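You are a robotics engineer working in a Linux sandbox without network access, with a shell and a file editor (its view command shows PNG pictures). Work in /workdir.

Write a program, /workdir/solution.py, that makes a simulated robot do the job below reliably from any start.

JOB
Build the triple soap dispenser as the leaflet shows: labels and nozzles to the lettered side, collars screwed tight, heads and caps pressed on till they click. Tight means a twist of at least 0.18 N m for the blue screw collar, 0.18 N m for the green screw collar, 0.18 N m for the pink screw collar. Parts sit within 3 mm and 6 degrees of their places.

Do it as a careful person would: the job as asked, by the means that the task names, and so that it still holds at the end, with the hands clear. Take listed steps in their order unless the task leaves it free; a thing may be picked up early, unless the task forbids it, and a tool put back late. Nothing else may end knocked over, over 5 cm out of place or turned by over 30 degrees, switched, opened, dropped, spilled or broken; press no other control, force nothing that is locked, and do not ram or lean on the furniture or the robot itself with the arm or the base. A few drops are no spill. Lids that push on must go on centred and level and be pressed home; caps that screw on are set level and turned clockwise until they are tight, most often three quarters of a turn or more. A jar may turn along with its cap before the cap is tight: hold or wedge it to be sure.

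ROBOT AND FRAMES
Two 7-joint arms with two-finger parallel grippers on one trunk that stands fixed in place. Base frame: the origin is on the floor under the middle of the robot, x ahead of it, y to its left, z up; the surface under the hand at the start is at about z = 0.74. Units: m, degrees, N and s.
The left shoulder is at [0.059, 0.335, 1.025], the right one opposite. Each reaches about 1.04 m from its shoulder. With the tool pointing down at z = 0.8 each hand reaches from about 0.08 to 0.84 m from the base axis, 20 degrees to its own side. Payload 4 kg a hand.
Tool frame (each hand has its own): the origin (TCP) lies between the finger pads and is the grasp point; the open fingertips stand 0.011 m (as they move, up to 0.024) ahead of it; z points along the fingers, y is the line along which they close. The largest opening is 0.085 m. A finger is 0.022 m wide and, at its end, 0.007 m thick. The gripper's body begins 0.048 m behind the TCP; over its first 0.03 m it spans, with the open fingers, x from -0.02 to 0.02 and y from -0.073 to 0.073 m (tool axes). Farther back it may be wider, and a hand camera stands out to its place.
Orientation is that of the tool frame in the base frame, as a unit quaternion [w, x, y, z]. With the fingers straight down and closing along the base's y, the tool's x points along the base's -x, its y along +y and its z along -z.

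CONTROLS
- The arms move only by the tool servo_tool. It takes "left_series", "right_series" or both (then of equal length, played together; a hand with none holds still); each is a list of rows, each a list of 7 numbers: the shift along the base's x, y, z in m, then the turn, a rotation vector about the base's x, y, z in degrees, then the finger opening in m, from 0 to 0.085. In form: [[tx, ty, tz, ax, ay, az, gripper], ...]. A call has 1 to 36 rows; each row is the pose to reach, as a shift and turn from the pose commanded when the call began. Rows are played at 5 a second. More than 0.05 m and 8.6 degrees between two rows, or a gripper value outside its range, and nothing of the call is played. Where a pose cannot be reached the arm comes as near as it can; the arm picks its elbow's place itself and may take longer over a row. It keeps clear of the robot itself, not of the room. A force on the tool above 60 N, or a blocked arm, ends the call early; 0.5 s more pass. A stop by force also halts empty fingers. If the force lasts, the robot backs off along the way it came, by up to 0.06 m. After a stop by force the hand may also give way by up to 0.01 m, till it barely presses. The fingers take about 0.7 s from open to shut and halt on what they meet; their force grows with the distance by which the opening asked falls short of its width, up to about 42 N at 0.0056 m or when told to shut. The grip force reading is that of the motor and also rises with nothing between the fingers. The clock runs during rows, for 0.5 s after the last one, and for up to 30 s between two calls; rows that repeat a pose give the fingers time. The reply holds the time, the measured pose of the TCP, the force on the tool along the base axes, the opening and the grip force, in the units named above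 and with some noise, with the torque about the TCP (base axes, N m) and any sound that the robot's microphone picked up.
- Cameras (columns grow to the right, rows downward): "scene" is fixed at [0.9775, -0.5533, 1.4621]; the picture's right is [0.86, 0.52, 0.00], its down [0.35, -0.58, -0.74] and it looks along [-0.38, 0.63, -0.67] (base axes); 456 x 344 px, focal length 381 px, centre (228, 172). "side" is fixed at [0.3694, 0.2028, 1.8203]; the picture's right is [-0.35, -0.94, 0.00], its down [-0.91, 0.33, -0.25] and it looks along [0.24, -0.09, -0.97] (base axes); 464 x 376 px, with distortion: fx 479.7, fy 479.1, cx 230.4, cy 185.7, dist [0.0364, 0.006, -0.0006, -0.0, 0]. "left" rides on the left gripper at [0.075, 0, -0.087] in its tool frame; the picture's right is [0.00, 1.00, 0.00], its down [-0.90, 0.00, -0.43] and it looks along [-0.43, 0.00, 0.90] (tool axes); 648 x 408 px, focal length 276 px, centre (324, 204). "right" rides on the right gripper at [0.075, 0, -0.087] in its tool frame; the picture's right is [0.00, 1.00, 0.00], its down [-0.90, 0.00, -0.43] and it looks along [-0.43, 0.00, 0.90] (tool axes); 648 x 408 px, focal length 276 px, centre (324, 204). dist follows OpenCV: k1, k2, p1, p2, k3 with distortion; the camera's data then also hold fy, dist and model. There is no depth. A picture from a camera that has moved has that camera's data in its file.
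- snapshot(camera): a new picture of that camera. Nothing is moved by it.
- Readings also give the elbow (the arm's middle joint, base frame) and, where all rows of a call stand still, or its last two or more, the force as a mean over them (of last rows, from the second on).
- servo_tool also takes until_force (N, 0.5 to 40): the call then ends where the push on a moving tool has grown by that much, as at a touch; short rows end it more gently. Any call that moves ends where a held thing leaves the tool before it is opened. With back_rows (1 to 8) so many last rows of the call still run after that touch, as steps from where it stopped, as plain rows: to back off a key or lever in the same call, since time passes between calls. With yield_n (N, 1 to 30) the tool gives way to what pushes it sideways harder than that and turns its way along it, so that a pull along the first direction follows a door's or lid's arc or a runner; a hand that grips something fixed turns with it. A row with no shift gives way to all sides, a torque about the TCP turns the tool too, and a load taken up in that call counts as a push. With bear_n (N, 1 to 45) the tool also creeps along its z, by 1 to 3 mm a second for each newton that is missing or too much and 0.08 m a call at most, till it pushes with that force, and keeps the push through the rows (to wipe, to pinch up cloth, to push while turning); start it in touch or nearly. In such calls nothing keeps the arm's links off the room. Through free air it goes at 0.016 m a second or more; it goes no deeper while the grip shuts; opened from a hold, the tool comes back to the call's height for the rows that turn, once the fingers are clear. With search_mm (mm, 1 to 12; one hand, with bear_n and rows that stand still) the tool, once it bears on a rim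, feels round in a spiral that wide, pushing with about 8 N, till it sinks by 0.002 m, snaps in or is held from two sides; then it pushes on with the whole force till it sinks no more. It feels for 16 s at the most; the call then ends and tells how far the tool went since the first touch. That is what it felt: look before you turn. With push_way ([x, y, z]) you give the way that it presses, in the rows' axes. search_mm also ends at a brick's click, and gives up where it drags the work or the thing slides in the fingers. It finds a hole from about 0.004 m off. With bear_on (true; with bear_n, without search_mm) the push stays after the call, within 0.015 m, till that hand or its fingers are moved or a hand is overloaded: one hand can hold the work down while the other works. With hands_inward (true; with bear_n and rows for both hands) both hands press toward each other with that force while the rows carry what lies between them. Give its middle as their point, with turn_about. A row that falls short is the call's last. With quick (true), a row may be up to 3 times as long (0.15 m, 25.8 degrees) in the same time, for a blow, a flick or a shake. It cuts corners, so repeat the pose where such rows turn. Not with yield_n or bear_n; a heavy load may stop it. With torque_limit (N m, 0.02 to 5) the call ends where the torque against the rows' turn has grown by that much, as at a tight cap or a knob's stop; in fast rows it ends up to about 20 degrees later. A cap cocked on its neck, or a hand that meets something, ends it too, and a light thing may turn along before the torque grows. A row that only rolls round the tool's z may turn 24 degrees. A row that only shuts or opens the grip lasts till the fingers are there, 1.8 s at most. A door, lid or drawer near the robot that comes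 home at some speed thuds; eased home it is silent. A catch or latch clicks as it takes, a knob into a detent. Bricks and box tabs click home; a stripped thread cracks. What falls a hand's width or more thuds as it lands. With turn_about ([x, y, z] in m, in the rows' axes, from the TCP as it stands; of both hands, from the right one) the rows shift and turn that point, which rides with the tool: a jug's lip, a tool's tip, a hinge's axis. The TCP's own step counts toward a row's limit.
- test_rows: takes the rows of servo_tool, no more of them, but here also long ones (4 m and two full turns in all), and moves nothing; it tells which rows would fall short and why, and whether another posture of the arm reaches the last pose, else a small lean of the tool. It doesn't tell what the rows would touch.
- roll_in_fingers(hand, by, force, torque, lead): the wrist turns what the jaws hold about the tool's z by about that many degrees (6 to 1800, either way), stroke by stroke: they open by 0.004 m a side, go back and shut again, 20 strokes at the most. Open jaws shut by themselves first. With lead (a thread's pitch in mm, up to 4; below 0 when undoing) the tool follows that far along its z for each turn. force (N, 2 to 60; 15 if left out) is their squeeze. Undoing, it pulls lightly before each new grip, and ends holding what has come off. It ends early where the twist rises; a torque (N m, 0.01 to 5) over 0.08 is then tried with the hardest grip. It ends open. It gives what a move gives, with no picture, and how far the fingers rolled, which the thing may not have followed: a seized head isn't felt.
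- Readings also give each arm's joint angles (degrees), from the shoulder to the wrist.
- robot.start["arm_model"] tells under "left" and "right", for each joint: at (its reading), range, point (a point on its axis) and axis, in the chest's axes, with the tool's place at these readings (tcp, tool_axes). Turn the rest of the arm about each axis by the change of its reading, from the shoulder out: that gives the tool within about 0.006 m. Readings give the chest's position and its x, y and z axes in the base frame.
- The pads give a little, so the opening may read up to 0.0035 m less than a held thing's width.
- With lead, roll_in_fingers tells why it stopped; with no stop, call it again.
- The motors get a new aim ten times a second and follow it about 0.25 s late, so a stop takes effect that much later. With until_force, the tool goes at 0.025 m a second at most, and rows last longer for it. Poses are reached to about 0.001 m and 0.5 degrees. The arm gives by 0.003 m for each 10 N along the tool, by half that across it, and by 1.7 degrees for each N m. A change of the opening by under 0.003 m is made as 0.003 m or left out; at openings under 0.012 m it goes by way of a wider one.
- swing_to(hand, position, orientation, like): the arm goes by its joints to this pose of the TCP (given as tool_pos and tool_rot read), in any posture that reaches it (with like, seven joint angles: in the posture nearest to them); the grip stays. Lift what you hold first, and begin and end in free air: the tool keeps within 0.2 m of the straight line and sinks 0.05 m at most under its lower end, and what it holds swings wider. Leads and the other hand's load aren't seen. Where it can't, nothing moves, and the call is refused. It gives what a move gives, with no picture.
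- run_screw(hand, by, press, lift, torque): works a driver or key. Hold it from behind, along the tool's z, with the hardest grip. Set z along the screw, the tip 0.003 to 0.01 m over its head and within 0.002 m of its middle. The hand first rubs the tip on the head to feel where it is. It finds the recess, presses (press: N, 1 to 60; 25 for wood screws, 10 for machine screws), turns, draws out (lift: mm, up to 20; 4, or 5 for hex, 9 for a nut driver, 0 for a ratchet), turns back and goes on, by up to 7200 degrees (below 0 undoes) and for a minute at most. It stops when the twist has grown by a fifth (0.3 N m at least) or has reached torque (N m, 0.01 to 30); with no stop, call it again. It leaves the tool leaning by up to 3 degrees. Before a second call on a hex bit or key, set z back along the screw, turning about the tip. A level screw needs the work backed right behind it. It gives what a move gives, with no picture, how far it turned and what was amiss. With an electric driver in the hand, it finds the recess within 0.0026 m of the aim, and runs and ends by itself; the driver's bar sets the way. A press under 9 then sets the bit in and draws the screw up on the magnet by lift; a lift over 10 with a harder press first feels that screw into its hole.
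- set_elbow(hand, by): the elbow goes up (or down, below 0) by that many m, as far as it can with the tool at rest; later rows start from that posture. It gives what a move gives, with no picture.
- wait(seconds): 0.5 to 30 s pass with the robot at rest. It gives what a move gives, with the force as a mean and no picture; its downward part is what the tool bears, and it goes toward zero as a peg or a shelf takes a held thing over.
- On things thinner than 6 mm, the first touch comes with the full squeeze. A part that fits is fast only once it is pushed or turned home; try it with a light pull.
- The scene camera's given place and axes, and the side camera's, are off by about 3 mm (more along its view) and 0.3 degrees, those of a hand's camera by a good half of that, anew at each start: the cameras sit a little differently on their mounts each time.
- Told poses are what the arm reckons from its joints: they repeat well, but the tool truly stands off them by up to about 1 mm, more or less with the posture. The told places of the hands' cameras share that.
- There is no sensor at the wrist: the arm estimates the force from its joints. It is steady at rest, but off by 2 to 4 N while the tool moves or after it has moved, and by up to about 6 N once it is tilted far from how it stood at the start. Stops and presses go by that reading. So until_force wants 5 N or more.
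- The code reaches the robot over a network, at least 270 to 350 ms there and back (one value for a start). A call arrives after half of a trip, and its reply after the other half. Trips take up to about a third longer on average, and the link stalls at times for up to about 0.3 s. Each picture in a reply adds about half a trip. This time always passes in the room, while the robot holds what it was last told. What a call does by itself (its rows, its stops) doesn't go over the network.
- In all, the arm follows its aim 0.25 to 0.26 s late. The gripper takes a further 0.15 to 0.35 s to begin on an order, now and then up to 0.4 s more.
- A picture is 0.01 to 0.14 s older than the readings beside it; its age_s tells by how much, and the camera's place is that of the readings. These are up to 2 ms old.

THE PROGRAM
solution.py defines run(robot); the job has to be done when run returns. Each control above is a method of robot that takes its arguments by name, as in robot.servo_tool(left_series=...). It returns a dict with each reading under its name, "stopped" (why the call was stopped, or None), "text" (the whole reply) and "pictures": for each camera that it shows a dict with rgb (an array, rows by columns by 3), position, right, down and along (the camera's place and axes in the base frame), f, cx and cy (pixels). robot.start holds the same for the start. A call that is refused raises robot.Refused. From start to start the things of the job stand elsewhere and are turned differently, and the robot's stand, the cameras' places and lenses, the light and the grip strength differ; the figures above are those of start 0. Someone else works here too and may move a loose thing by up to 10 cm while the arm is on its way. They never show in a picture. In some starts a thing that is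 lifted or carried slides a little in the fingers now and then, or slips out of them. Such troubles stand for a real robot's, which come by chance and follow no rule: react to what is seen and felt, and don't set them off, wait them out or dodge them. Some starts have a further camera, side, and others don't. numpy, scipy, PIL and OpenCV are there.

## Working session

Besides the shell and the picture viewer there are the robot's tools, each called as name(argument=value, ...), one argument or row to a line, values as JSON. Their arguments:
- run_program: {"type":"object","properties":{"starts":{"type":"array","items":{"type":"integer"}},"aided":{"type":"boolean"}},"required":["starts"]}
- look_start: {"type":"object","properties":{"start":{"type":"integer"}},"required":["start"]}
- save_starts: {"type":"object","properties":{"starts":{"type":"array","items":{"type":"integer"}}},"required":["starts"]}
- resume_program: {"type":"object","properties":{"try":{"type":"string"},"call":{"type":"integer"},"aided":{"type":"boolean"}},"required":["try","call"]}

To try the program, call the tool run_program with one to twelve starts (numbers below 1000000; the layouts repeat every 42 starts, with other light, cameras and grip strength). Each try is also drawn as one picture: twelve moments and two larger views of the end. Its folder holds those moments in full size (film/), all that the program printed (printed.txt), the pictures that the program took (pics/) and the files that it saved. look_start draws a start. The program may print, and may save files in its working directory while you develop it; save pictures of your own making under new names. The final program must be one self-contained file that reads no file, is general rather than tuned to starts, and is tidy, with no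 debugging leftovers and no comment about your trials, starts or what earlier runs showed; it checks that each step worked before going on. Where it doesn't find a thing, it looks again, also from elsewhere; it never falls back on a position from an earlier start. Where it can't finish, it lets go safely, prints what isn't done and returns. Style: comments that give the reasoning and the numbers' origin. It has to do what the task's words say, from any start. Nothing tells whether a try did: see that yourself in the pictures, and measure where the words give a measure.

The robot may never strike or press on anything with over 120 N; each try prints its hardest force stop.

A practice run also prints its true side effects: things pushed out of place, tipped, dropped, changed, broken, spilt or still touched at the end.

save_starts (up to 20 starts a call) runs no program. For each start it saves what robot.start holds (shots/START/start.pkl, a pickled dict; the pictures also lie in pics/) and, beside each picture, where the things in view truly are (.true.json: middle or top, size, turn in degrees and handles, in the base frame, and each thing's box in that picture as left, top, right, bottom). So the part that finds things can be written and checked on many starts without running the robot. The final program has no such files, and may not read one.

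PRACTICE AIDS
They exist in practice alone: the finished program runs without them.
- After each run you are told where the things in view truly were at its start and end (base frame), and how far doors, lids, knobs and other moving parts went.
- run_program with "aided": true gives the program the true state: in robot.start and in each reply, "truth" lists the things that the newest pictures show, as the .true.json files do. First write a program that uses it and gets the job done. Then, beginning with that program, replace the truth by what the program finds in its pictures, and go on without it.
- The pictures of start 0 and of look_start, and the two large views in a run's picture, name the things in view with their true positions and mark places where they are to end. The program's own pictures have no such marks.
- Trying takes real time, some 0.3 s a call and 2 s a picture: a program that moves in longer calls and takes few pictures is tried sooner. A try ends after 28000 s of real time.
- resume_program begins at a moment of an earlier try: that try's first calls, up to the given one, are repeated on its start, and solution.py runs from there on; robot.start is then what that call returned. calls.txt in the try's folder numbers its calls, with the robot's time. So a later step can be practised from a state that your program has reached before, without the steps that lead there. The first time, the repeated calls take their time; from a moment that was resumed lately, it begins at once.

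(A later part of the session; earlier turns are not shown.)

```bash
cd /workdir && cat src/a_head.py src/b_geom.py src/g_arm.py
```

```text
"""Builds the triple soap dispenser in the leaflet's order."""
import contextlib
import copy
import functools
import itertools
import math

import cv2
import numpy as np
from scipy.ndimage import gaussian_filter1d
from scipy.spatial import KDTree
from scipy.spatial.transform import Rotation
# ------------------------------------------------------------------------------------------------
# Poses are 4x4 matrices, lengths are metres and angles degrees, as in the robot's controls.
# ------------------------------------------------------------------------------------------------

def frame(at=(0, 0, 0), axes=None):
    pose = np.eye(4)
    pose[:3, 3] = at
    if axes is not None:
        pose[:3, :3] = axes
    return pose


def turn(vector):
    return Rotation.from_rotvec(vector, degrees=True).as_matrix()


def turn_between(start, end):
    """The rotation vector, about the base's axes, that leads from one pose to the other."""
    return Rotation.from_matrix(end[:3, :3] @ start[:3, :3].T).as_rotvec(degrees=True)


def upright(x, y, z, yaw=0.0):
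    return frame((x, y, z), turn((0, 0, yaw)))


def inverse(pose):
    return np.linalg.inv(pose)


def carry(pose, points):
    return np.asarray(points) @ pose[:3, :3].T + pose[:3, 3]


def shifted(pose, x=0.0, y=0.0, z=0.0):
    return frame((x, y, z)) @ pose


def yaw_of(pose):
    return math.degrees(math.atan2(pose[1, 0] - pose[0, 1], pose[0, 0] + pose[1, 1]))


def lean_of(pose):
    """How far a part's own z leans from the vertical."""
    return math.degrees(math.acos(np.clip(pose[2, 2], -1, 1)))


def wrap(angle, period=360.0):
    return (angle + period / 2) % period - period / 2


def length(vector):
    return float(np.linalg.norm(vector))


def heading(angle):
    return np.array([math.cos(math.radians(angle)), math.sin(math.radians(angle)), 0.0])
# ------------------------------------------------------------------------------------------------
# The arms
# ------------------------------------------------------------------------------------------------

OPEN = 0.085
WRIST_BEHIND = 0.3095   # wrist centre behind the TCP, from arm_model
UPPER_ARM, FOREARM = 0.42, 0.314
WALL = 0.56             # for the wrist: a wall stands at y = 0.68
REACH = (0.29, 0.715)   # shoulder to wrist with the elbow bent by 135 and by 26 degrees (limits: 145, 2)
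FULL_REACH = 0.73       # with 12 degrees, only to get hold of a part
ROLL = (10.0, 310.0)    # see Arm.roll; the last joint's +-175 degrees less room for the elbow's swing
PARK = {"left": (0.45, 0.48, 1.02), "right": (0.40, -0.60, 1.02)}
CLEARING = {"left": (0.38, 0.13, 1.0), "right": (0.38, -0.54, 1.0)}
POINT_DOWN = np.diag([-1.0, 1.0, -1.0])


class Setback(Exception):
    """Something did not go as planned; the step may be tried again."""


class Stuck(Exception):
    """The step cannot be done."""


def tool_pose(at, yaw, tilt=0.0):
    """Fingers down, closing along a level line. The camera looks toward `yaw`, and `tilt` swings
    the fingertips that way too."""
    return frame(at, turn((0, 0, yaw)) @ turn((0, -tilt, 0)) @ POINT_DOWN)


def tool_yaw(pose):
    return math.degrees(math.atan2(-pose[0, 1], pose[1, 1]))


def tool_tilt(pose):
    return math.degrees(math.atan2(-pose[2, 0], -pose[2, 2]))


def plumb(pose):
    return tool_pose(pose[:3, 3], tool_yaw(pose))


class Arm:
    def __init__(self, robot, side, readings):
        self.robot, self.side, self.readings = robot, side, readings
        self.sign = 1.0 if side == "left" else -1.0
        self.shoulder = np.add(robot.start["arm_model"][side]["point"][1], robot.start["chest position"])
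        self.opening = OPEN             # the commanded opening
        # The camera's pose in the tool frame. Its told place wanders by a millimetre round the tool's
        # as that turns, so it is read only once, and then calibrated.
        told = robot.start["pictures"][side]
        axes = Rotation.from_matrix(np.transpose([told["right"], told["down"], told["along"]]))
        self.mount = inverse(self.pose) @ frame(told["position"], axes.as_matrix())
        self.load = None                # the part in the fingers
        self.grip = None                # its pose in the tool frame, as last seen
        self.seat = None                # the same as it was taken, or after its last slide
        self.clicked = False            # whether the part being fitted has snapped in
        self.shunned = []               # tool poses at which something went wrong
        self.view = None                # its camera's last picture

    @property
    def pose(self):
        w, x, y, z = self.readings[self.side + "_tool_rot"]
        return frame(self.readings[self.side + "_tool_pos"], Rotation.from_quat([x, y, z, w]).as_matrix())

    @property
    def width(self):
        return self.readings[self.side + "_grip_width"]

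    @property
    def force(self):
        return np.array(self.readings[self.side + "_wrist_force"])

    @property
    def twist(self):
        """The torque on the tool about the vertical; positive while it turns something clockwise."""
        return self.readings[self.side + "_torque"][2]

    def holds(self, kind):
        """The pads give by up to 3.5 mm."""
        return self.opening == 0 and -0.0045 < self.width - kind.width < 0.003

    def wrist(self, pose):
        return pose[:3, 3] - WRIST_BEHIND * pose[:3, 2]

    def bearing(self, point):
        return math.degrees(math.atan2(point[1] - self.shoulder[1], point[0] - self.shoulder[0]))

    def roll(self, pose, near=160.0):
        """How far the tool is turned away from looking straight out from the shoulder, which is
        where the last joint has its dead sector: each arm can only turn one way round from there."""
        return near + wrap(self.sign * (tool_yaw(pose) - self.bearing(self.wrist(pose))) - near)

    def stretch(self, pose):
        return length(self.wrist(pose) - self.shoulder)

    def bend(self, pose):
        """The angle of the wrist with the elbow straight above the line from the shoulder, and how much
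        of that is downward: without it the wrist would flip, which the arm avoids by swinging its elbow."""
        arm = self.wrist(pose) - self.shoulder
        inner = math.acos(np.clip((arm @ arm + FOREARM ** 2 - UPPER_ARM ** 2) / (2 * length(arm) * FOREARM), -1, 1))
        slope = math.atan2(arm[2], length(arm[:2])) - inner
        forearm, down = (np.array([*arm[:2] / length(arm[:2]) * math.cos(angle), math.sin(angle)]) for angle in (slope, slope - math.pi / 2))
        return math.degrees(math.acos(np.clip(forearm @ pose[:3, 2], -1, 1))), math.degrees(math.asin(np.clip(down @ pose[:3, 2], -1, 1)))

    def bends_well(self, pose):
        """The wrist bends by up to 117 degrees."""
        bend, down = self.bend(pose)
        return bend < 110 and down > 12

    def berth(self, pose):
        """How far the wrist stays from the other arm as that is parked, seen from above."""
        shoulder = self.shoulder[:2] * (1, -1)
        other, wrist = PARK["right" if self.sign > 0 else "left"][:2] - shoulder, self.wrist(pose)[:2] - shoulder
        return length(wrist - other * min(max(wrist @ other / (other @ other), 0), 1))

    def reaches(self, pose, limit=REACH[1]):
        """The wrist is 0.12 m thick, and a steep tilt takes up some of the last joint's range."""
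        spare = max(0.0, 150 - lean_of(pose))
        return (REACH[0] <= self.stretch(pose) <= limit and ROLL[0] + spare <= self.roll(pose) <= ROLL[1] - spare
                and self.bends_well(pose) and self.wrist(pose)[1] < WALL and self.berth(pose) > 0.13)

    def mishaps(self, pose):
        """How often something went wrong at about this pose."""
        return sum(length(pose[:2, 3] - other[:2, 3]) < 0.04 and length(turn_between(pose, other)) < 25 for other in self.shunned)

    def within_reach(self, pose, limit=REACH[1]):
        """The pose, moved level toward or away from the shoulder as far as the elbow needs."""
        arm = self.wrist(pose) - self.shoulder
        wanted = np.clip(length(arm), REACH[0], limit)
        flat = math.sqrt(max(wanted ** 2 - arm[2] ** 2, 0.01))
        return shifted(pose, *(arm[:2] * (flat / length(arm[:2]) - 1)))

    def above(self, pose, height):
        """This much higher, and drawn in if the arm would otherwise be stretched more than it is there."""
        return self.within_reach(shifted(pose, z=height), max(REACH[1], self.stretch(pose)))

    def path(self, goals, step=0.04):
        """Poses along straight lines from the present pose, turning the way round that the last
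        joint allows. That joint reads about 160 less the roll."""
        poses, start = [], self.pose
        roll = self.roll(start, 160 - self.readings[self.side + "_joint angles"][6])
        for goal in goals:
            spin = wrap(tool_yaw(goal) - tool_yaw(start))
            swing = wrap(self.bearing(self.wrist(goal)) - self.bearing(self.wrist(start)))
            if abs(spin - swing) > 15:
                spin += 360 * round((self.sign * (self.roll(goal) - roll) + swing - spin) / 360)
            rest = turn_between(start, upright(0, 0, 0, -spin) @ goal)
            shift = goal[:3, 3] - start[:3, 3]
            count = max(1, math.ceil(length(shift) / step), math.ceil((abs(spin) + length(rest)) / 8))
            for t in np.arange(1, count) / count:
                pose = frame(start[:3, 3] + t * shift, turn((0, 0, t * spin)) @ turn(t * rest) @ start[:3, :3])
                poses.append(self.within_reach(pose) if abs(spin) > 15 else pose)
            poses.append(goal)
            start, roll = goal, roll + self.sign * (spin - swing)
        return [pose for last, goal in zip([self.pose] + poses, poses) for pose in self._split(last, goal)]

    @staticmethod
    def _split(start, goal):
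        """Keeps a row under its limit of 0.05 m."""
        count = math.ceil(length(goal[:3, 3] - start[:3, 3]) / 0.048)
        return [frame(start[:3, 3] + t * (goal[:3, 3] - start[:3, 3]), turn(t * turn_between(start, goal)) @ start[:3, :3])
                for t in np.arange(1, count) / count] + [goal]

    def rows(self, poses, start):
        return [[*map(float, pose[:3, 3] - start[:3, 3]), *map(float, turn_between(start, pose)),
                 float(self.opening)] for pose in poses]

    def call(self, control, **arguments):
        reply = getattr(self.robot, control)(**arguments)
        self.readings.update(reply)
        self.clicked = (self.clicked or "heard: snap" in reply["text"]) and "heard: pop" not in reply["text"]
        return reply

    def play(self, poses, **options):
        """Runs the poses as rows and gives the last reply. Rows count from the commanded pose, which
        is not told; counting from the measured one makes each move correct the one before."""
        start = self.pose
        for first in range(0, len(poses), 20):      # 20 rows of 8 degrees stay short of half a turn
            part = poses[first:first + 20]
            reply = self.call("servo_tool", **{self.side + "_series": self.rows(part, start)}, **options)
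            if reply["stopped"] or self.miss(part[-1]) > 0.03:
                break
            start = part[-1]
        return reply

    def miss(self, goal):
        """How far the tool is from the goal, with a degree counted as 2 mm."""
        return max(length(self.pose[:3, 3] - goal[:3, 3]), 0.002 * length(turn_between(self.pose, goal)))

    def move(self, *goals, step=0.04, within=0.004, if_needed=False):
        """Through free air, by way of each goal, to `within` of the last. Where the arm cannot get
        there, it goes back the way it came, though not down."""
        if if_needed and self.miss(goals[-1]) <= within:
            return
        poses = self.path(goals, step)
        route = [self.pose] + poses
        for _ in range(3):
            stopped = self.play(poses + poses[-1:])["stopped"]
            if stopped:
                raise Setback(stopped)
            if self.miss(route[-1]) <= within:
                return
            self.raise_elbow()
            reached = len(route) - 1 - int(np.argmin([self.miss(pose) for pose in route[::-1]]))
            poses = self.path(route[reached + 1:] or route[-1:], step)
        if self.miss(route[-1]) > 0.006:
            self.shunned.append(route[-1])
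            self.play(self.path([self.above(pose, max(0.0, self.pose[2, 3] - pose[2, 3])) for pose in route[reached::-1]]))
            raise Setback("the arm fell short")

    def feel_to(self, goal, force=10, step=0.01):
        """Slowly along a straight line; tells whether it touched something on the way. The force
        reading wanders by up to 4 N while the arm moves."""
        return bool(self.play(self.path([goal], step) + [goal], until_force=force)["stopped"])

    def descend(self, goal, within=0.001):
        """Down among the parts, where nothing should be in the way."""
        self.move(self.above(goal, self.pose[2, 3] - goal[2, 3]), within=0.002, if_needed=True)
        if self.feel_to(goal):
            self.shunned.append(goal)
            raise Setback("something is in the way of the hand")
        self.move(goal, step=0.005, within=within, if_needed=True)

    def rise(self, height):
        """Straight up to this height of the TCP. An empty hand that cannot get there loses its tilt."""
        goal = shifted(self.pose, z=height - self.pose[2, 3])
        try:
            if height > self.pose[2, 3] + 0.002:
                self.move(self.within_reach(goal), step=0.02, within=0.006)
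        except Setback:
            if self.load or lean_of(goal) > 170:
                raise
            self.move(self.within_reach(plumb(goal)), step=0.02, within=0.02)

    def press(self, forces, idle):
        """Bears straight down with one force after the other until the part snaps in, then eases off.
        The arm gives unevenly, and the side force that this brings jams the part. So each round
        yields to it, as counted from the `idle` reading."""
        start = self.pose[2, 3]

        def bear(force):
            aside = np.clip(0.00025 * (self.force - idle), -0.002, 0.002) * (1, 1, 0)
            self.play([shifted(self.pose, *aside)] * 6, bear_n=force, push_way=[0, 0, -1])
            log("bear", force, np.round(aside[:2] * 1e3, 1), np.round(self.force - idle, 1), round((start - self.pose[2, 3]) * 1e3, 1), self.clicked)

        for force in forces:
            if not self.clicked and start - self.pose[2, 3] < 0.003:        # further down, the pads are sliding
                bear(force)
        bear(6)

    def look(self):
        self.call("wait", seconds=0.5)      # the arm creeps on by 0.3 mm after a move
        self.view = View(self.robot.snapshot(camera=self.side)["pictures"][self.side], self)
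        return self.view

    def set_fingers(self, opening):
        self.opening = float(np.clip(opening, 0, OPEN))
        self.play([self.pose])

    def facing(self, at, roll, tilt=0.0):
        """The tool at this point, turned by `roll` from looking straight out."""
        return tool_pose(at, self.bearing(at) + self.sign * roll, tilt)

    def park(self):
        """Out on its own side, yet far enough from the shoulder that the upper arm leans forward."""
        goal = self.facing(PARK[self.side], np.clip(self.roll(self.pose), 90, 230))
        if length(self.pose[:3, 3] - goal[:3, 3]) > 0.02:
            self.move(shifted(self.pose, z=max(0.0, 0.95 - self.pose[2, 3])), goal)

    def raise_elbow(self):
        """Under a tilted tool the elbow drifts sideways, toward the wall or the robot's head."""
        line, elbow = (point - self.shoulder for point in (self.wrist(self.pose), self.readings[self.side + "_elbow"]))
        if abs(np.cross(line, elbow)[2]) > 0.1 * length(line[:2]):
            self.call("set_elbow", hand=self.side, by=0.2)

    def untwist(self):
        """Turning the tool swings the elbow round, and once the upper arm leans back or the wrist has
        flipped the arm cannot find its way out again. So it is then swung into a plain posture, away from wall and shelf."""
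        joints = self.readings[self.side + "_joint angles"]
        if joints[1] > 3 and abs(joints[2]) < 75 and abs(joints[4]) < 100 and joints[5] > 0:
            return
        goal = self.facing(CLEARING[self.side], np.clip(self.roll(self.pose), 110, 230))
        self.rise(0.96)
        self.play(self.path([plumb(frame(goal[:3, 3], self.pose[:3, :3]))]))
        x, y, z, w = map(float, Rotation.from_matrix(goal[:3, :3]).as_quat())
        try:
            self.call("swing_to", hand=self.side, position=list(CLEARING[self.side]), orientation=[w, x, y, z],
                      like=[-self.sign * self.bearing(goal[:3, 3]), 12, 0, 100, 0, 70, 175 - self.roll(goal)])
        except self.robot.Refused:
            pass
```

```bash
cd /workdir && cat src/h_plan.py; cat dev/standtest.py; cat dev/trace.py; cat tools/build.sh
```

```text
# ------------------------------------------------------------------------------------------------
# Choosing grips and routes. A hold is the tool's pose in the frame of the part that it grips.
# Costs are in made-up units, of which a tilt of 20 degrees or a gap of only 10 mm counts as one.
# ------------------------------------------------------------------------------------------------

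TILTS = (0, 10, -10, 20, -20, 30, -30, 38, -38, 45, -45)


def table_gaps(tool, opening):
    """How high each of the gripper's boxes is above the table."""
    up = (tool[2, 0], -abs(tool[2, 1]), tool[2, 2])
    return tool[2, 3] - TABLE + (gripper_boxes(opening) * up).min(axis=1).sum(axis=1)


def clearance(tool, opening, cloud):
    """The gripper's least distance from the points, up to 2 cm."""
    boxes = gripper_boxes(opening)
    points = carry(inverse(tool), cloud)
    points[:, 1] = np.abs(points[:, 1])
    x, y, z = points.T
    points = points[(y < 0.1) & (z < 0.045) & (np.abs(x) < np.where(z < -0.055, 0.12, 0.04))]   # the rest is 2 cm off
    gaps = np.maximum(np.maximum(boxes[:, :1] - points, points - boxes[:, 1:]), 0)
    return math.sqrt((gaps ** 2).sum(axis=2).min(initial=0.02 ** 2))


def nearby(cloud, point):
    """The points that a gripper at this point could come near: within a cone that opens upward."""
    rise = cloud[:, 2] - point[2]
    return cloud[(rise > -0.04) & (np.hypot(*(cloud[:, :2] - point[:2]).T) < 0.19 + 1.3 * rise)]


def tool_on(kind, yaw, tilt, along=0.0, raised=0.0):
    height = kind.low + raised + kind.bite * math.cos(math.radians(tilt)) + 0.011 * abs(math.sin(math.radians(tilt)))
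    return tool_pose((along / 1e3, 0, height), yaw, tilt) @ frame((0, 0, kind.bite - fingertips(kind.width)))


def suits(kind, hold):
    """Whether the fingers miss all else of the part: its nozzle, flange or shoulders."""
    return clearance(hold, kind.width + 0.008, kind.cloud) > 0.0015


@functools.lru_cache(maxsize=None)
def standing_holds(kind):
    """The holds from the part's top, with their costs. The yoke is taken 4 mm higher where it lies on the table."""
    holds = [(abs(along) / 40 + raised / 0.004, tool_on(kind, yaw, tilt, along, raised))
             for yaw in kind.facets for along in kind.flats or (0,)
             for tilt in TILTS for raised in ((0, 0.004) if kind.flats else (0,))]
    return [(cost, hold) for cost, hold in holds if suits(kind, hold)]


def squared(grip, kind):
    """The part's pose in the tool frame once the pads have centred it and laid it along their faces."""
    point, line = carry(grip, (0, 0, kind.span.mean())), grip[:3, 1 if kind.flats else 2]
    along = Rotation.align_vectors([line * ((0, 1, 0) if kind.flats else (1, 0, 1))], [line])[0].as_matrix()
    return frame(point * (1, 0, 1), along) @ frame(-point) @ grip


def turned_down(hold, lean, yaw=0.0):
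    """The tool's attitude when it has swung the part about the closing line to this lean."""
    return tool_pose((0, 0, 0), yaw, tool_tilt(hold) - math.copysign(lean, tool_tilt(hold)))


def fallen_holds(part, lean, cramped=False):
    """The holds, with their costs, that swing a fallen part to this lean. The gripper tilts by 45
    degrees toward its camera and 60 away before it meets the table, so a quarter turn is shared
    between taking and setting down. The pads are placed to have much of the part between them,
    yet to leave it little to fall when the fingertips are down on the table. Where it is `cramped`,
    holds with the pads off to either side, or with less of the part between them, are offered too.
    A head that falls more than 5 mm catches its nozzle on a finger and tumbles."""
    kind, holds = part.kind, []
    tips = fingertips(kind.width)
    aside, bite = np.mgrid[-14:15:2, -2:23:2].reshape(2, -1) / 1e3
    shifts = np.column_stack([aside, 0 * aside, bite - tips])
    axis = np.outer(np.arange(*kind.span, 0.001), (0, 0, 1))
    uphill = math.degrees(math.atan2(part.pose[2, 1], part.pose[2, 0]))
    for yaw, tilt in itertools.product(uphill + np.arange(0, 360, 15), np.arange(-180, 180, 7.5)):
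        centred = tool_pose((0, 0, kind.span.mean()), yaw, tilt)
        taking, setting = part.pose @ centred, turned_down(centred, lean)
        if abs(taking[2, 1]) > 0.26 or not all(-47 < tool_tilt(tool) < 62 for tool in (taking, setting)):
            continue
        x, _, z = np.moveaxis(carry(inverse(centred), axis) - shifts[:, None], -1, 0)
        contact = ((np.abs(x) < 0.01) & (z < tips - 0.001) & (z > tips - 0.035)).sum(axis=1)       # in mm
        gap = table_gaps(taking, kind.width + 0.012).min() + shifts @ taking[2, :3]
        fall = (carry(setting @ inverse(centred), kind.cloud)[:, 2].min() - TABLE + 0.002
                - table_gaps(setting, kind.width).min() - shifts @ setting[2, :3])
        cost = np.maximum(fall, 0) / (0.001 if kind is HEAD and lean < 45 else 0.003) + np.maximum(13 - contact, 0) / 2 + np.maximum(0.004 - gap, 0) / 0.002 + np.abs(aside) / 0.02
        cost[(contact < 5) | (gap < 0.002) | (fall > 0.02)] = np.inf
        groups = (np.digitize(aside, (-0.005, 0.005)) + 3 * (contact < 10)) * cramped
        for group in np.unique(groups):
            fitting = (k for k in np.argsort(cost) if groups[k] == group and cost[k] < np.inf and suits(kind, centred @ frame(shifts[k])))
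            holds += [(cost[k] + 10 * abs(taking[2, 1]), centred @ frame(shifts[k])) for k in itertools.islice(fitting, 1)]
    return holds


def resting(kind, hold, lean, xy, yaw):
    """The pose of a held part at this lean and spot, lowered till it or the fingertips meet the table."""
    tool = turned_down(hold, lean, yaw)
    pose = tool @ inverse(hold)
    gap = min(carry(pose, kind.cloud)[:, 2].min() - TABLE, table_gaps(tool, kind.width).min() - 0.002)
    return shifted(pose, *(xy - carry(pose, kind.middle)[:2]), -gap)


def pose_cost(arm, tool, opening, cloud, least):
    """What speaks against bringing the tool down there; infinite if it cannot be done."""
    gaps = table_gaps(tool, opening)
    if gaps[0] < 0.001 or not arm.reaches(tool, FULL_REACH):
        return math.inf
    room = gaps[2:].min()
    for height in (0, 0.03, 0.06):
        room = min(room, clearance(arm.above(tool, height), opening, cloud))
        if room < least:
            return math.inf
    top = shifted(tool, z=0.1)
    return (4 * (1 - room / 0.02) ** 2 + ((180 - lean_of(tool)) / 28) ** 2 + (max(0.0, arm.stretch(top) - 0.68) / 0.024) ** 2
            + max(0.0, 0.36 - arm.stretch(tool)) / 0.04 + max(0.0, 30 - arm.bend(tool)[1]) / 8 + max(0.0, arm.bend(top)[0] - 90) / 10
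            + max(0.0, 0.22 - arm.berth(tool)) / 0.03
            + max(0.0, arm.wrist(tool)[1] - WALL + 0.08) / 0.02 + 4 * arm.mishaps(tool))


def best_touch(arms, point, cloud, shift=(0, 0, 0)):
    """The cost, the arm and the tool's pose for bearing on a point with the shut fingertips, or with
    their lowest edge, and for moving on from there by `shift`."""
    cloud, options = nearby(cloud, point), []
    for arm, yaw, tilt in itertools.product(arms, range(0, 360, 15), TILTS):
        tool = tool_pose(point, yaw, tilt) @ frame((-0.011 * np.sign(tilt), 0, -fingertips(0)))
        cost = abs(tilt) / 10 + pose_cost(arm, tool, 0.0, cloud, 0.003)
        if cost < math.inf and np.any(shift):
            cost += pose_cost(arm, shifted(tool, *shift), 0.0, cloud, 0.003)
        options.append((cost, arm, tool))
    return min(options, key=lambda option: option[0])


class Plan:
    """One way to carry a part: the arm, its hold, how wide the fingers may open on the way in, and
    the part's pose at the far end."""

    def __init__(self, cost, part, arm, hold, opening, end=None):
        self.cost, self.part, self.arm, self.hold, self.opening, self.end = cost, part, arm, hold, opening, end


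def cheapest(plans):
    return min(filter(None, plans), key=lambda plan: plan.cost, default=None)


def takings(arms, part, holds, cloud):
    """The plans, as yet without an end, to take the part by one of these holds."""
    kind, plans = part.kind, []
    cloud = nearby(cloud, carry(part.pose, (0, 0, kind.low)))
    for arm, (cost, hold) in itertools.product(arms, holds):
        for spare, extra in ((0.024, 0.0), (0.012, 1.0), (0.007, 3.0)):
            extra += pose_cost(arm, part.pose @ hold, kind.width + spare, cloud, 0.003)
            if extra < math.inf:
                plans.append(Plan(cost + extra, part, arm, hold, kind.width + spare))
            if extra < 3:
                break
    return plans


def best_plan(plans, ends_for, cloud, lift, wanted=lambda end: True):
    """The cheapest of these plans together with one of the ends_for(hold) that is wanted, or None.
    The tool must be able to come straight down there from `lift` above."""
    best, clouds = None, {}
    for plan in sorted(plans, key=lambda plan: plan.cost):
        if best and plan.cost >= best.cost:
            break
        arm, kind, ends = plan.arm, plan.part.kind, []
        for end in ends_for(plan.hold):
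            tool = end @ plan.hold
            if not (arm.reaches(tool) and arm.reaches(shifted(tool, z=lift))):
                continue
            spot = tuple(np.round(tool[:3, 3] / 0.02) * 0.02)
            if spot not in clouds:
                clouds[spot] = nearby(cloud, np.array(spot))
            start = plan.part.pose @ plan.hold
            ends.append((plan.cost + pose_cost(arm, tool, kind.width + 0.008, clouds[spot], 0.0015)
                         + abs(arm.roll(start) - arm.roll(tool)) / 300 + 2 * length(tool[:2, 3] - start[:2, 3]), end))
        for cost, end in sorted(ends, key=lambda entry: entry[0]):
            if cost < (best.cost if best else math.inf) and wanted(end):
                best = Plan(cost, plan.part, arm, plan.hold, plan.opening, end)
    return best


class Skyline:
    """How high the hand and its load have to be over each spot: 2 cm above the floor, or above
    whatever stands within 1.5 cm of it."""
    CORNER, CELL, SHAPE = np.array([-0.1, -1.0]), 0.005, (280, 400)

    def __init__(self, cloud, floor):
        self.heights = np.full(self.SHAPE, floor, np.float32)
        np.maximum.at(self.heights, self.cells(cloud), cloud[:, 2])
        self.heights = cv2.dilate(self.heights, disc(7)) + 0.02

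    def cells(self, points):
        return tuple(np.clip(np.int32((points[:, :2] - self.CORNER) / self.CELL), 0, np.subtract(self.SHAPE, 1)).T)

    def lifts(self, arm, tools):
        """How much higher each of these tool poses has to be; below 0 if it could be lower."""
        points = np.concatenate([np.stack(np.meshgrid(*(np.linspace(low, high, math.ceil((high - low) / 0.02) + 1) for low, high in box.T)),
                                          axis=-1).reshape(-1, 3) for box in gripper_boxes(max(arm.width, arm.opening))])
        points = np.concatenate([points, points * (1, -1, 1)] + ([carry(arm.grip, arm.load.kind.cloud)] if arm.load else []))
        return np.array([(self.heights[self.cells(body)] - body[:, 2]).max() for body in (carry(tool, points) for tool in tools)])
_S={}
def _fake(job,tag):
    b=job.bench; rng=_S.setdefault('rng',np.random.default_rng(int(b.stand.pose[0,3]*1e6)))
    if tag in _S or rng.random()<0.55: return False
    _S[tag]=1
    for _ in range(30):
        d=rng.uniform(0.02,0.1)*heading(rng.uniform(0,360)); 
        if d[0]<0.03: break
    yaw=rng.uniform(-15,15); m=nudge(np.array([*d,0,0,yaw]),b.stand.pose[:3,3]); _S['true']=b.stand.pose
    for p in b.fitted: p.pose=m@p.pose
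    log('FAKE',tag,np.round(d*1e3),round(yaw)); return True
_put=Job.put
def _newput(self,step,plan):
    b=self.bench
    if step.name not in _S:
        b.travel(plan.arm,shifted(plan.end@plan.hold,z=step.entry+0.05),low=True)
        if _fake(self,step.name):
            plan.end=self.place_of(step)@upright(0,0,0,yaw_of(plan.end)-yaw_of(_S['true'])); b.travel(plan.arm,shifted(plan.end@plan.hold,z=step.entry+0.05))
        _S[step.name]=1
    _put(self,step,plan)
Job.put=_newput
_fb=Bench.find_build
def _newfb(self):
    _fb(self); t=_S.get('true',self.stand.pose); log('REFOUND',np.round((self.stand.pose-t)[:2,3]*1e3,1),round(wrap(yaw_of(self.stand.pose)-yaw_of(t)),1))
Bench.find_build=_newfb
_stroke=Job.stroke
def _newstroke(self,arm,collar,holds,way):
    a,t=_stroke(self,arm,collar,holds,way)
    if collar.colour=='green' and way>0 and 'undo' not in _S:
        _S['n']=_S.get('n',0)+1
        if _S['n']==2: _S['undo']=1; log('FAKE jam'); return 10,0.5
    return a,t
Job.stroke=_newstroke
import pickle, sys, time, traceback
_T={'log':open('log.txt','w'),'n':0,'job':None,'pics':open('views.pkl','wb')}
def log(*a):
    j=_T['job']; t=j.bench.arms[0].readings.get('time_s',0) if j else 0
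    _T['log'].write(f"{t:6.0f} "+' '.join(map(str,a))+'\n'); _T['log'].flush()
_print=print
def print(*a):
    log('PRINT',*a)
    if 'Not done' in a[0]: _print(*a)
_init=Job.__init__
def _newinit(self,robot):
    _init(self,robot); _T['job']=self
Job.__init__=_newinit
def _look(self):
    self.call('wait',seconds=0.5); r=self.robot.snapshot(camera=self.side); p=r['pictures'][self.side]
    self.view=View(p,self); b=_T['job'].bench
    f=sys._getframe(1); tag=f.f_code.co_name
    d={k:v for k,v in p.items() if k!='rgb'}
    d.update(png=cv2.imencode('.png',np.asarray(p['rgb']))[1].tobytes(),tool=self.pose,side=self.side,width=self.width,tag=tag,n=_T['n'],mount=self.mount.copy(),truth=r.get('truth'),
             load=(self.load.name,self.load.colour,self.grip.copy()) if self.load else None,
             parts=[(q.name,q.colour,q.pose.copy(),q in b.fitted) for q in b.standing()])
    pickle.dump(d,_T['pics']); _T['pics'].flush()
    extra=''
    if self.load and r.get('truth'):
        K=self.load.kind; key={BOTTLE:'bottle',YOKE:'yoke p',CAP:'lock',INSERT:'insert',COLLAR:'collar',HEAD:'head'}[K]
        c=carry(self.pose@self.grip,(0,-0.012*(K is HEAD),K.shape.height/2))
        ts=[t for t in r['truth'] if key in t['name']]
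        if ts:
            t=min(ts,key=lambda t:length(c-t['centre']))
            extra=f"true-held {np.round((t['centre']-c)@self.pose[:3,:3]*1e3,1)} tilt {t['tilt']} yaw {wrap(t['yaw']-yaw_of(self.pose@self.grip),K.period) if K.period else 0:.0f}"
    if tag=='take' and r.get('truth'):
        q=f.f_locals['part']; c=carry(q.pose,(0,-0.012*(q.kind is HEAD),q.kind.shape.height/2))
        t=min(r['truth'],key=lambda t:length(c-t['centre']))
        if not q.stands or t['tilt']>1: extra=f"true-lying {np.round((t['centre']-c)*1e3,1)} tilt {t['tilt']} / {lean_of(q.pose):.0f}"
    log('#',_T['n'],self.side,tag,extra); _T['n']+=1
    return self.view
Arm.look=_look
_call=Arm.call
def _newcall(self,control,**a):
    r=_call(self,control,**a)
    odd=[l[:150] for l in r['text'].split('\n') if l and not l.startswith(('left_','right_','chest','time','left joints','right joints','stops so far'))]
    if odd and not('until_force' in a and len(odd)==1 and 'heard' not in odd[0] and 'changed by as much' in odd[0]): log('  reply',control,[k for k in a if 'series' not in k],odd)
    j=r.get(self.side+'_joint angles'); e=r.get(self.side+'_elbow')
    if j and (j[1]<-5 or e[1]>.58 or 'short' in r['text'] or control=='set_elbow'): log('  posture',self.side,j,e)
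    return r
Arm.call=_newcall
_run=run
def run(robot):
    t0=time.process_time()
    try: _run(robot)
    except Exception as e: log(traceback.format_exc()); _print('CRASH',repr(e))
    log('END cpu',round(time.process_time()-t0))
    _print('t',_T['job'].bench.arms[0].readings['time_s'],'fitted',len(_T['job'].bench.fitted)-1)
#!/bin/bash
# usage: build.sh [extra files appended]
cd /workdir
python3 - "$@" <<'PY'
import sys,glob
parts=[open(f).read().strip('\n') for f in sorted(glob.glob('src/*.py'))+sys.argv[1:]]
open('solution.py','w').write('\n\n\n'.join(parts)+'\n')
PY
python3 -m py_compile solution.py
```

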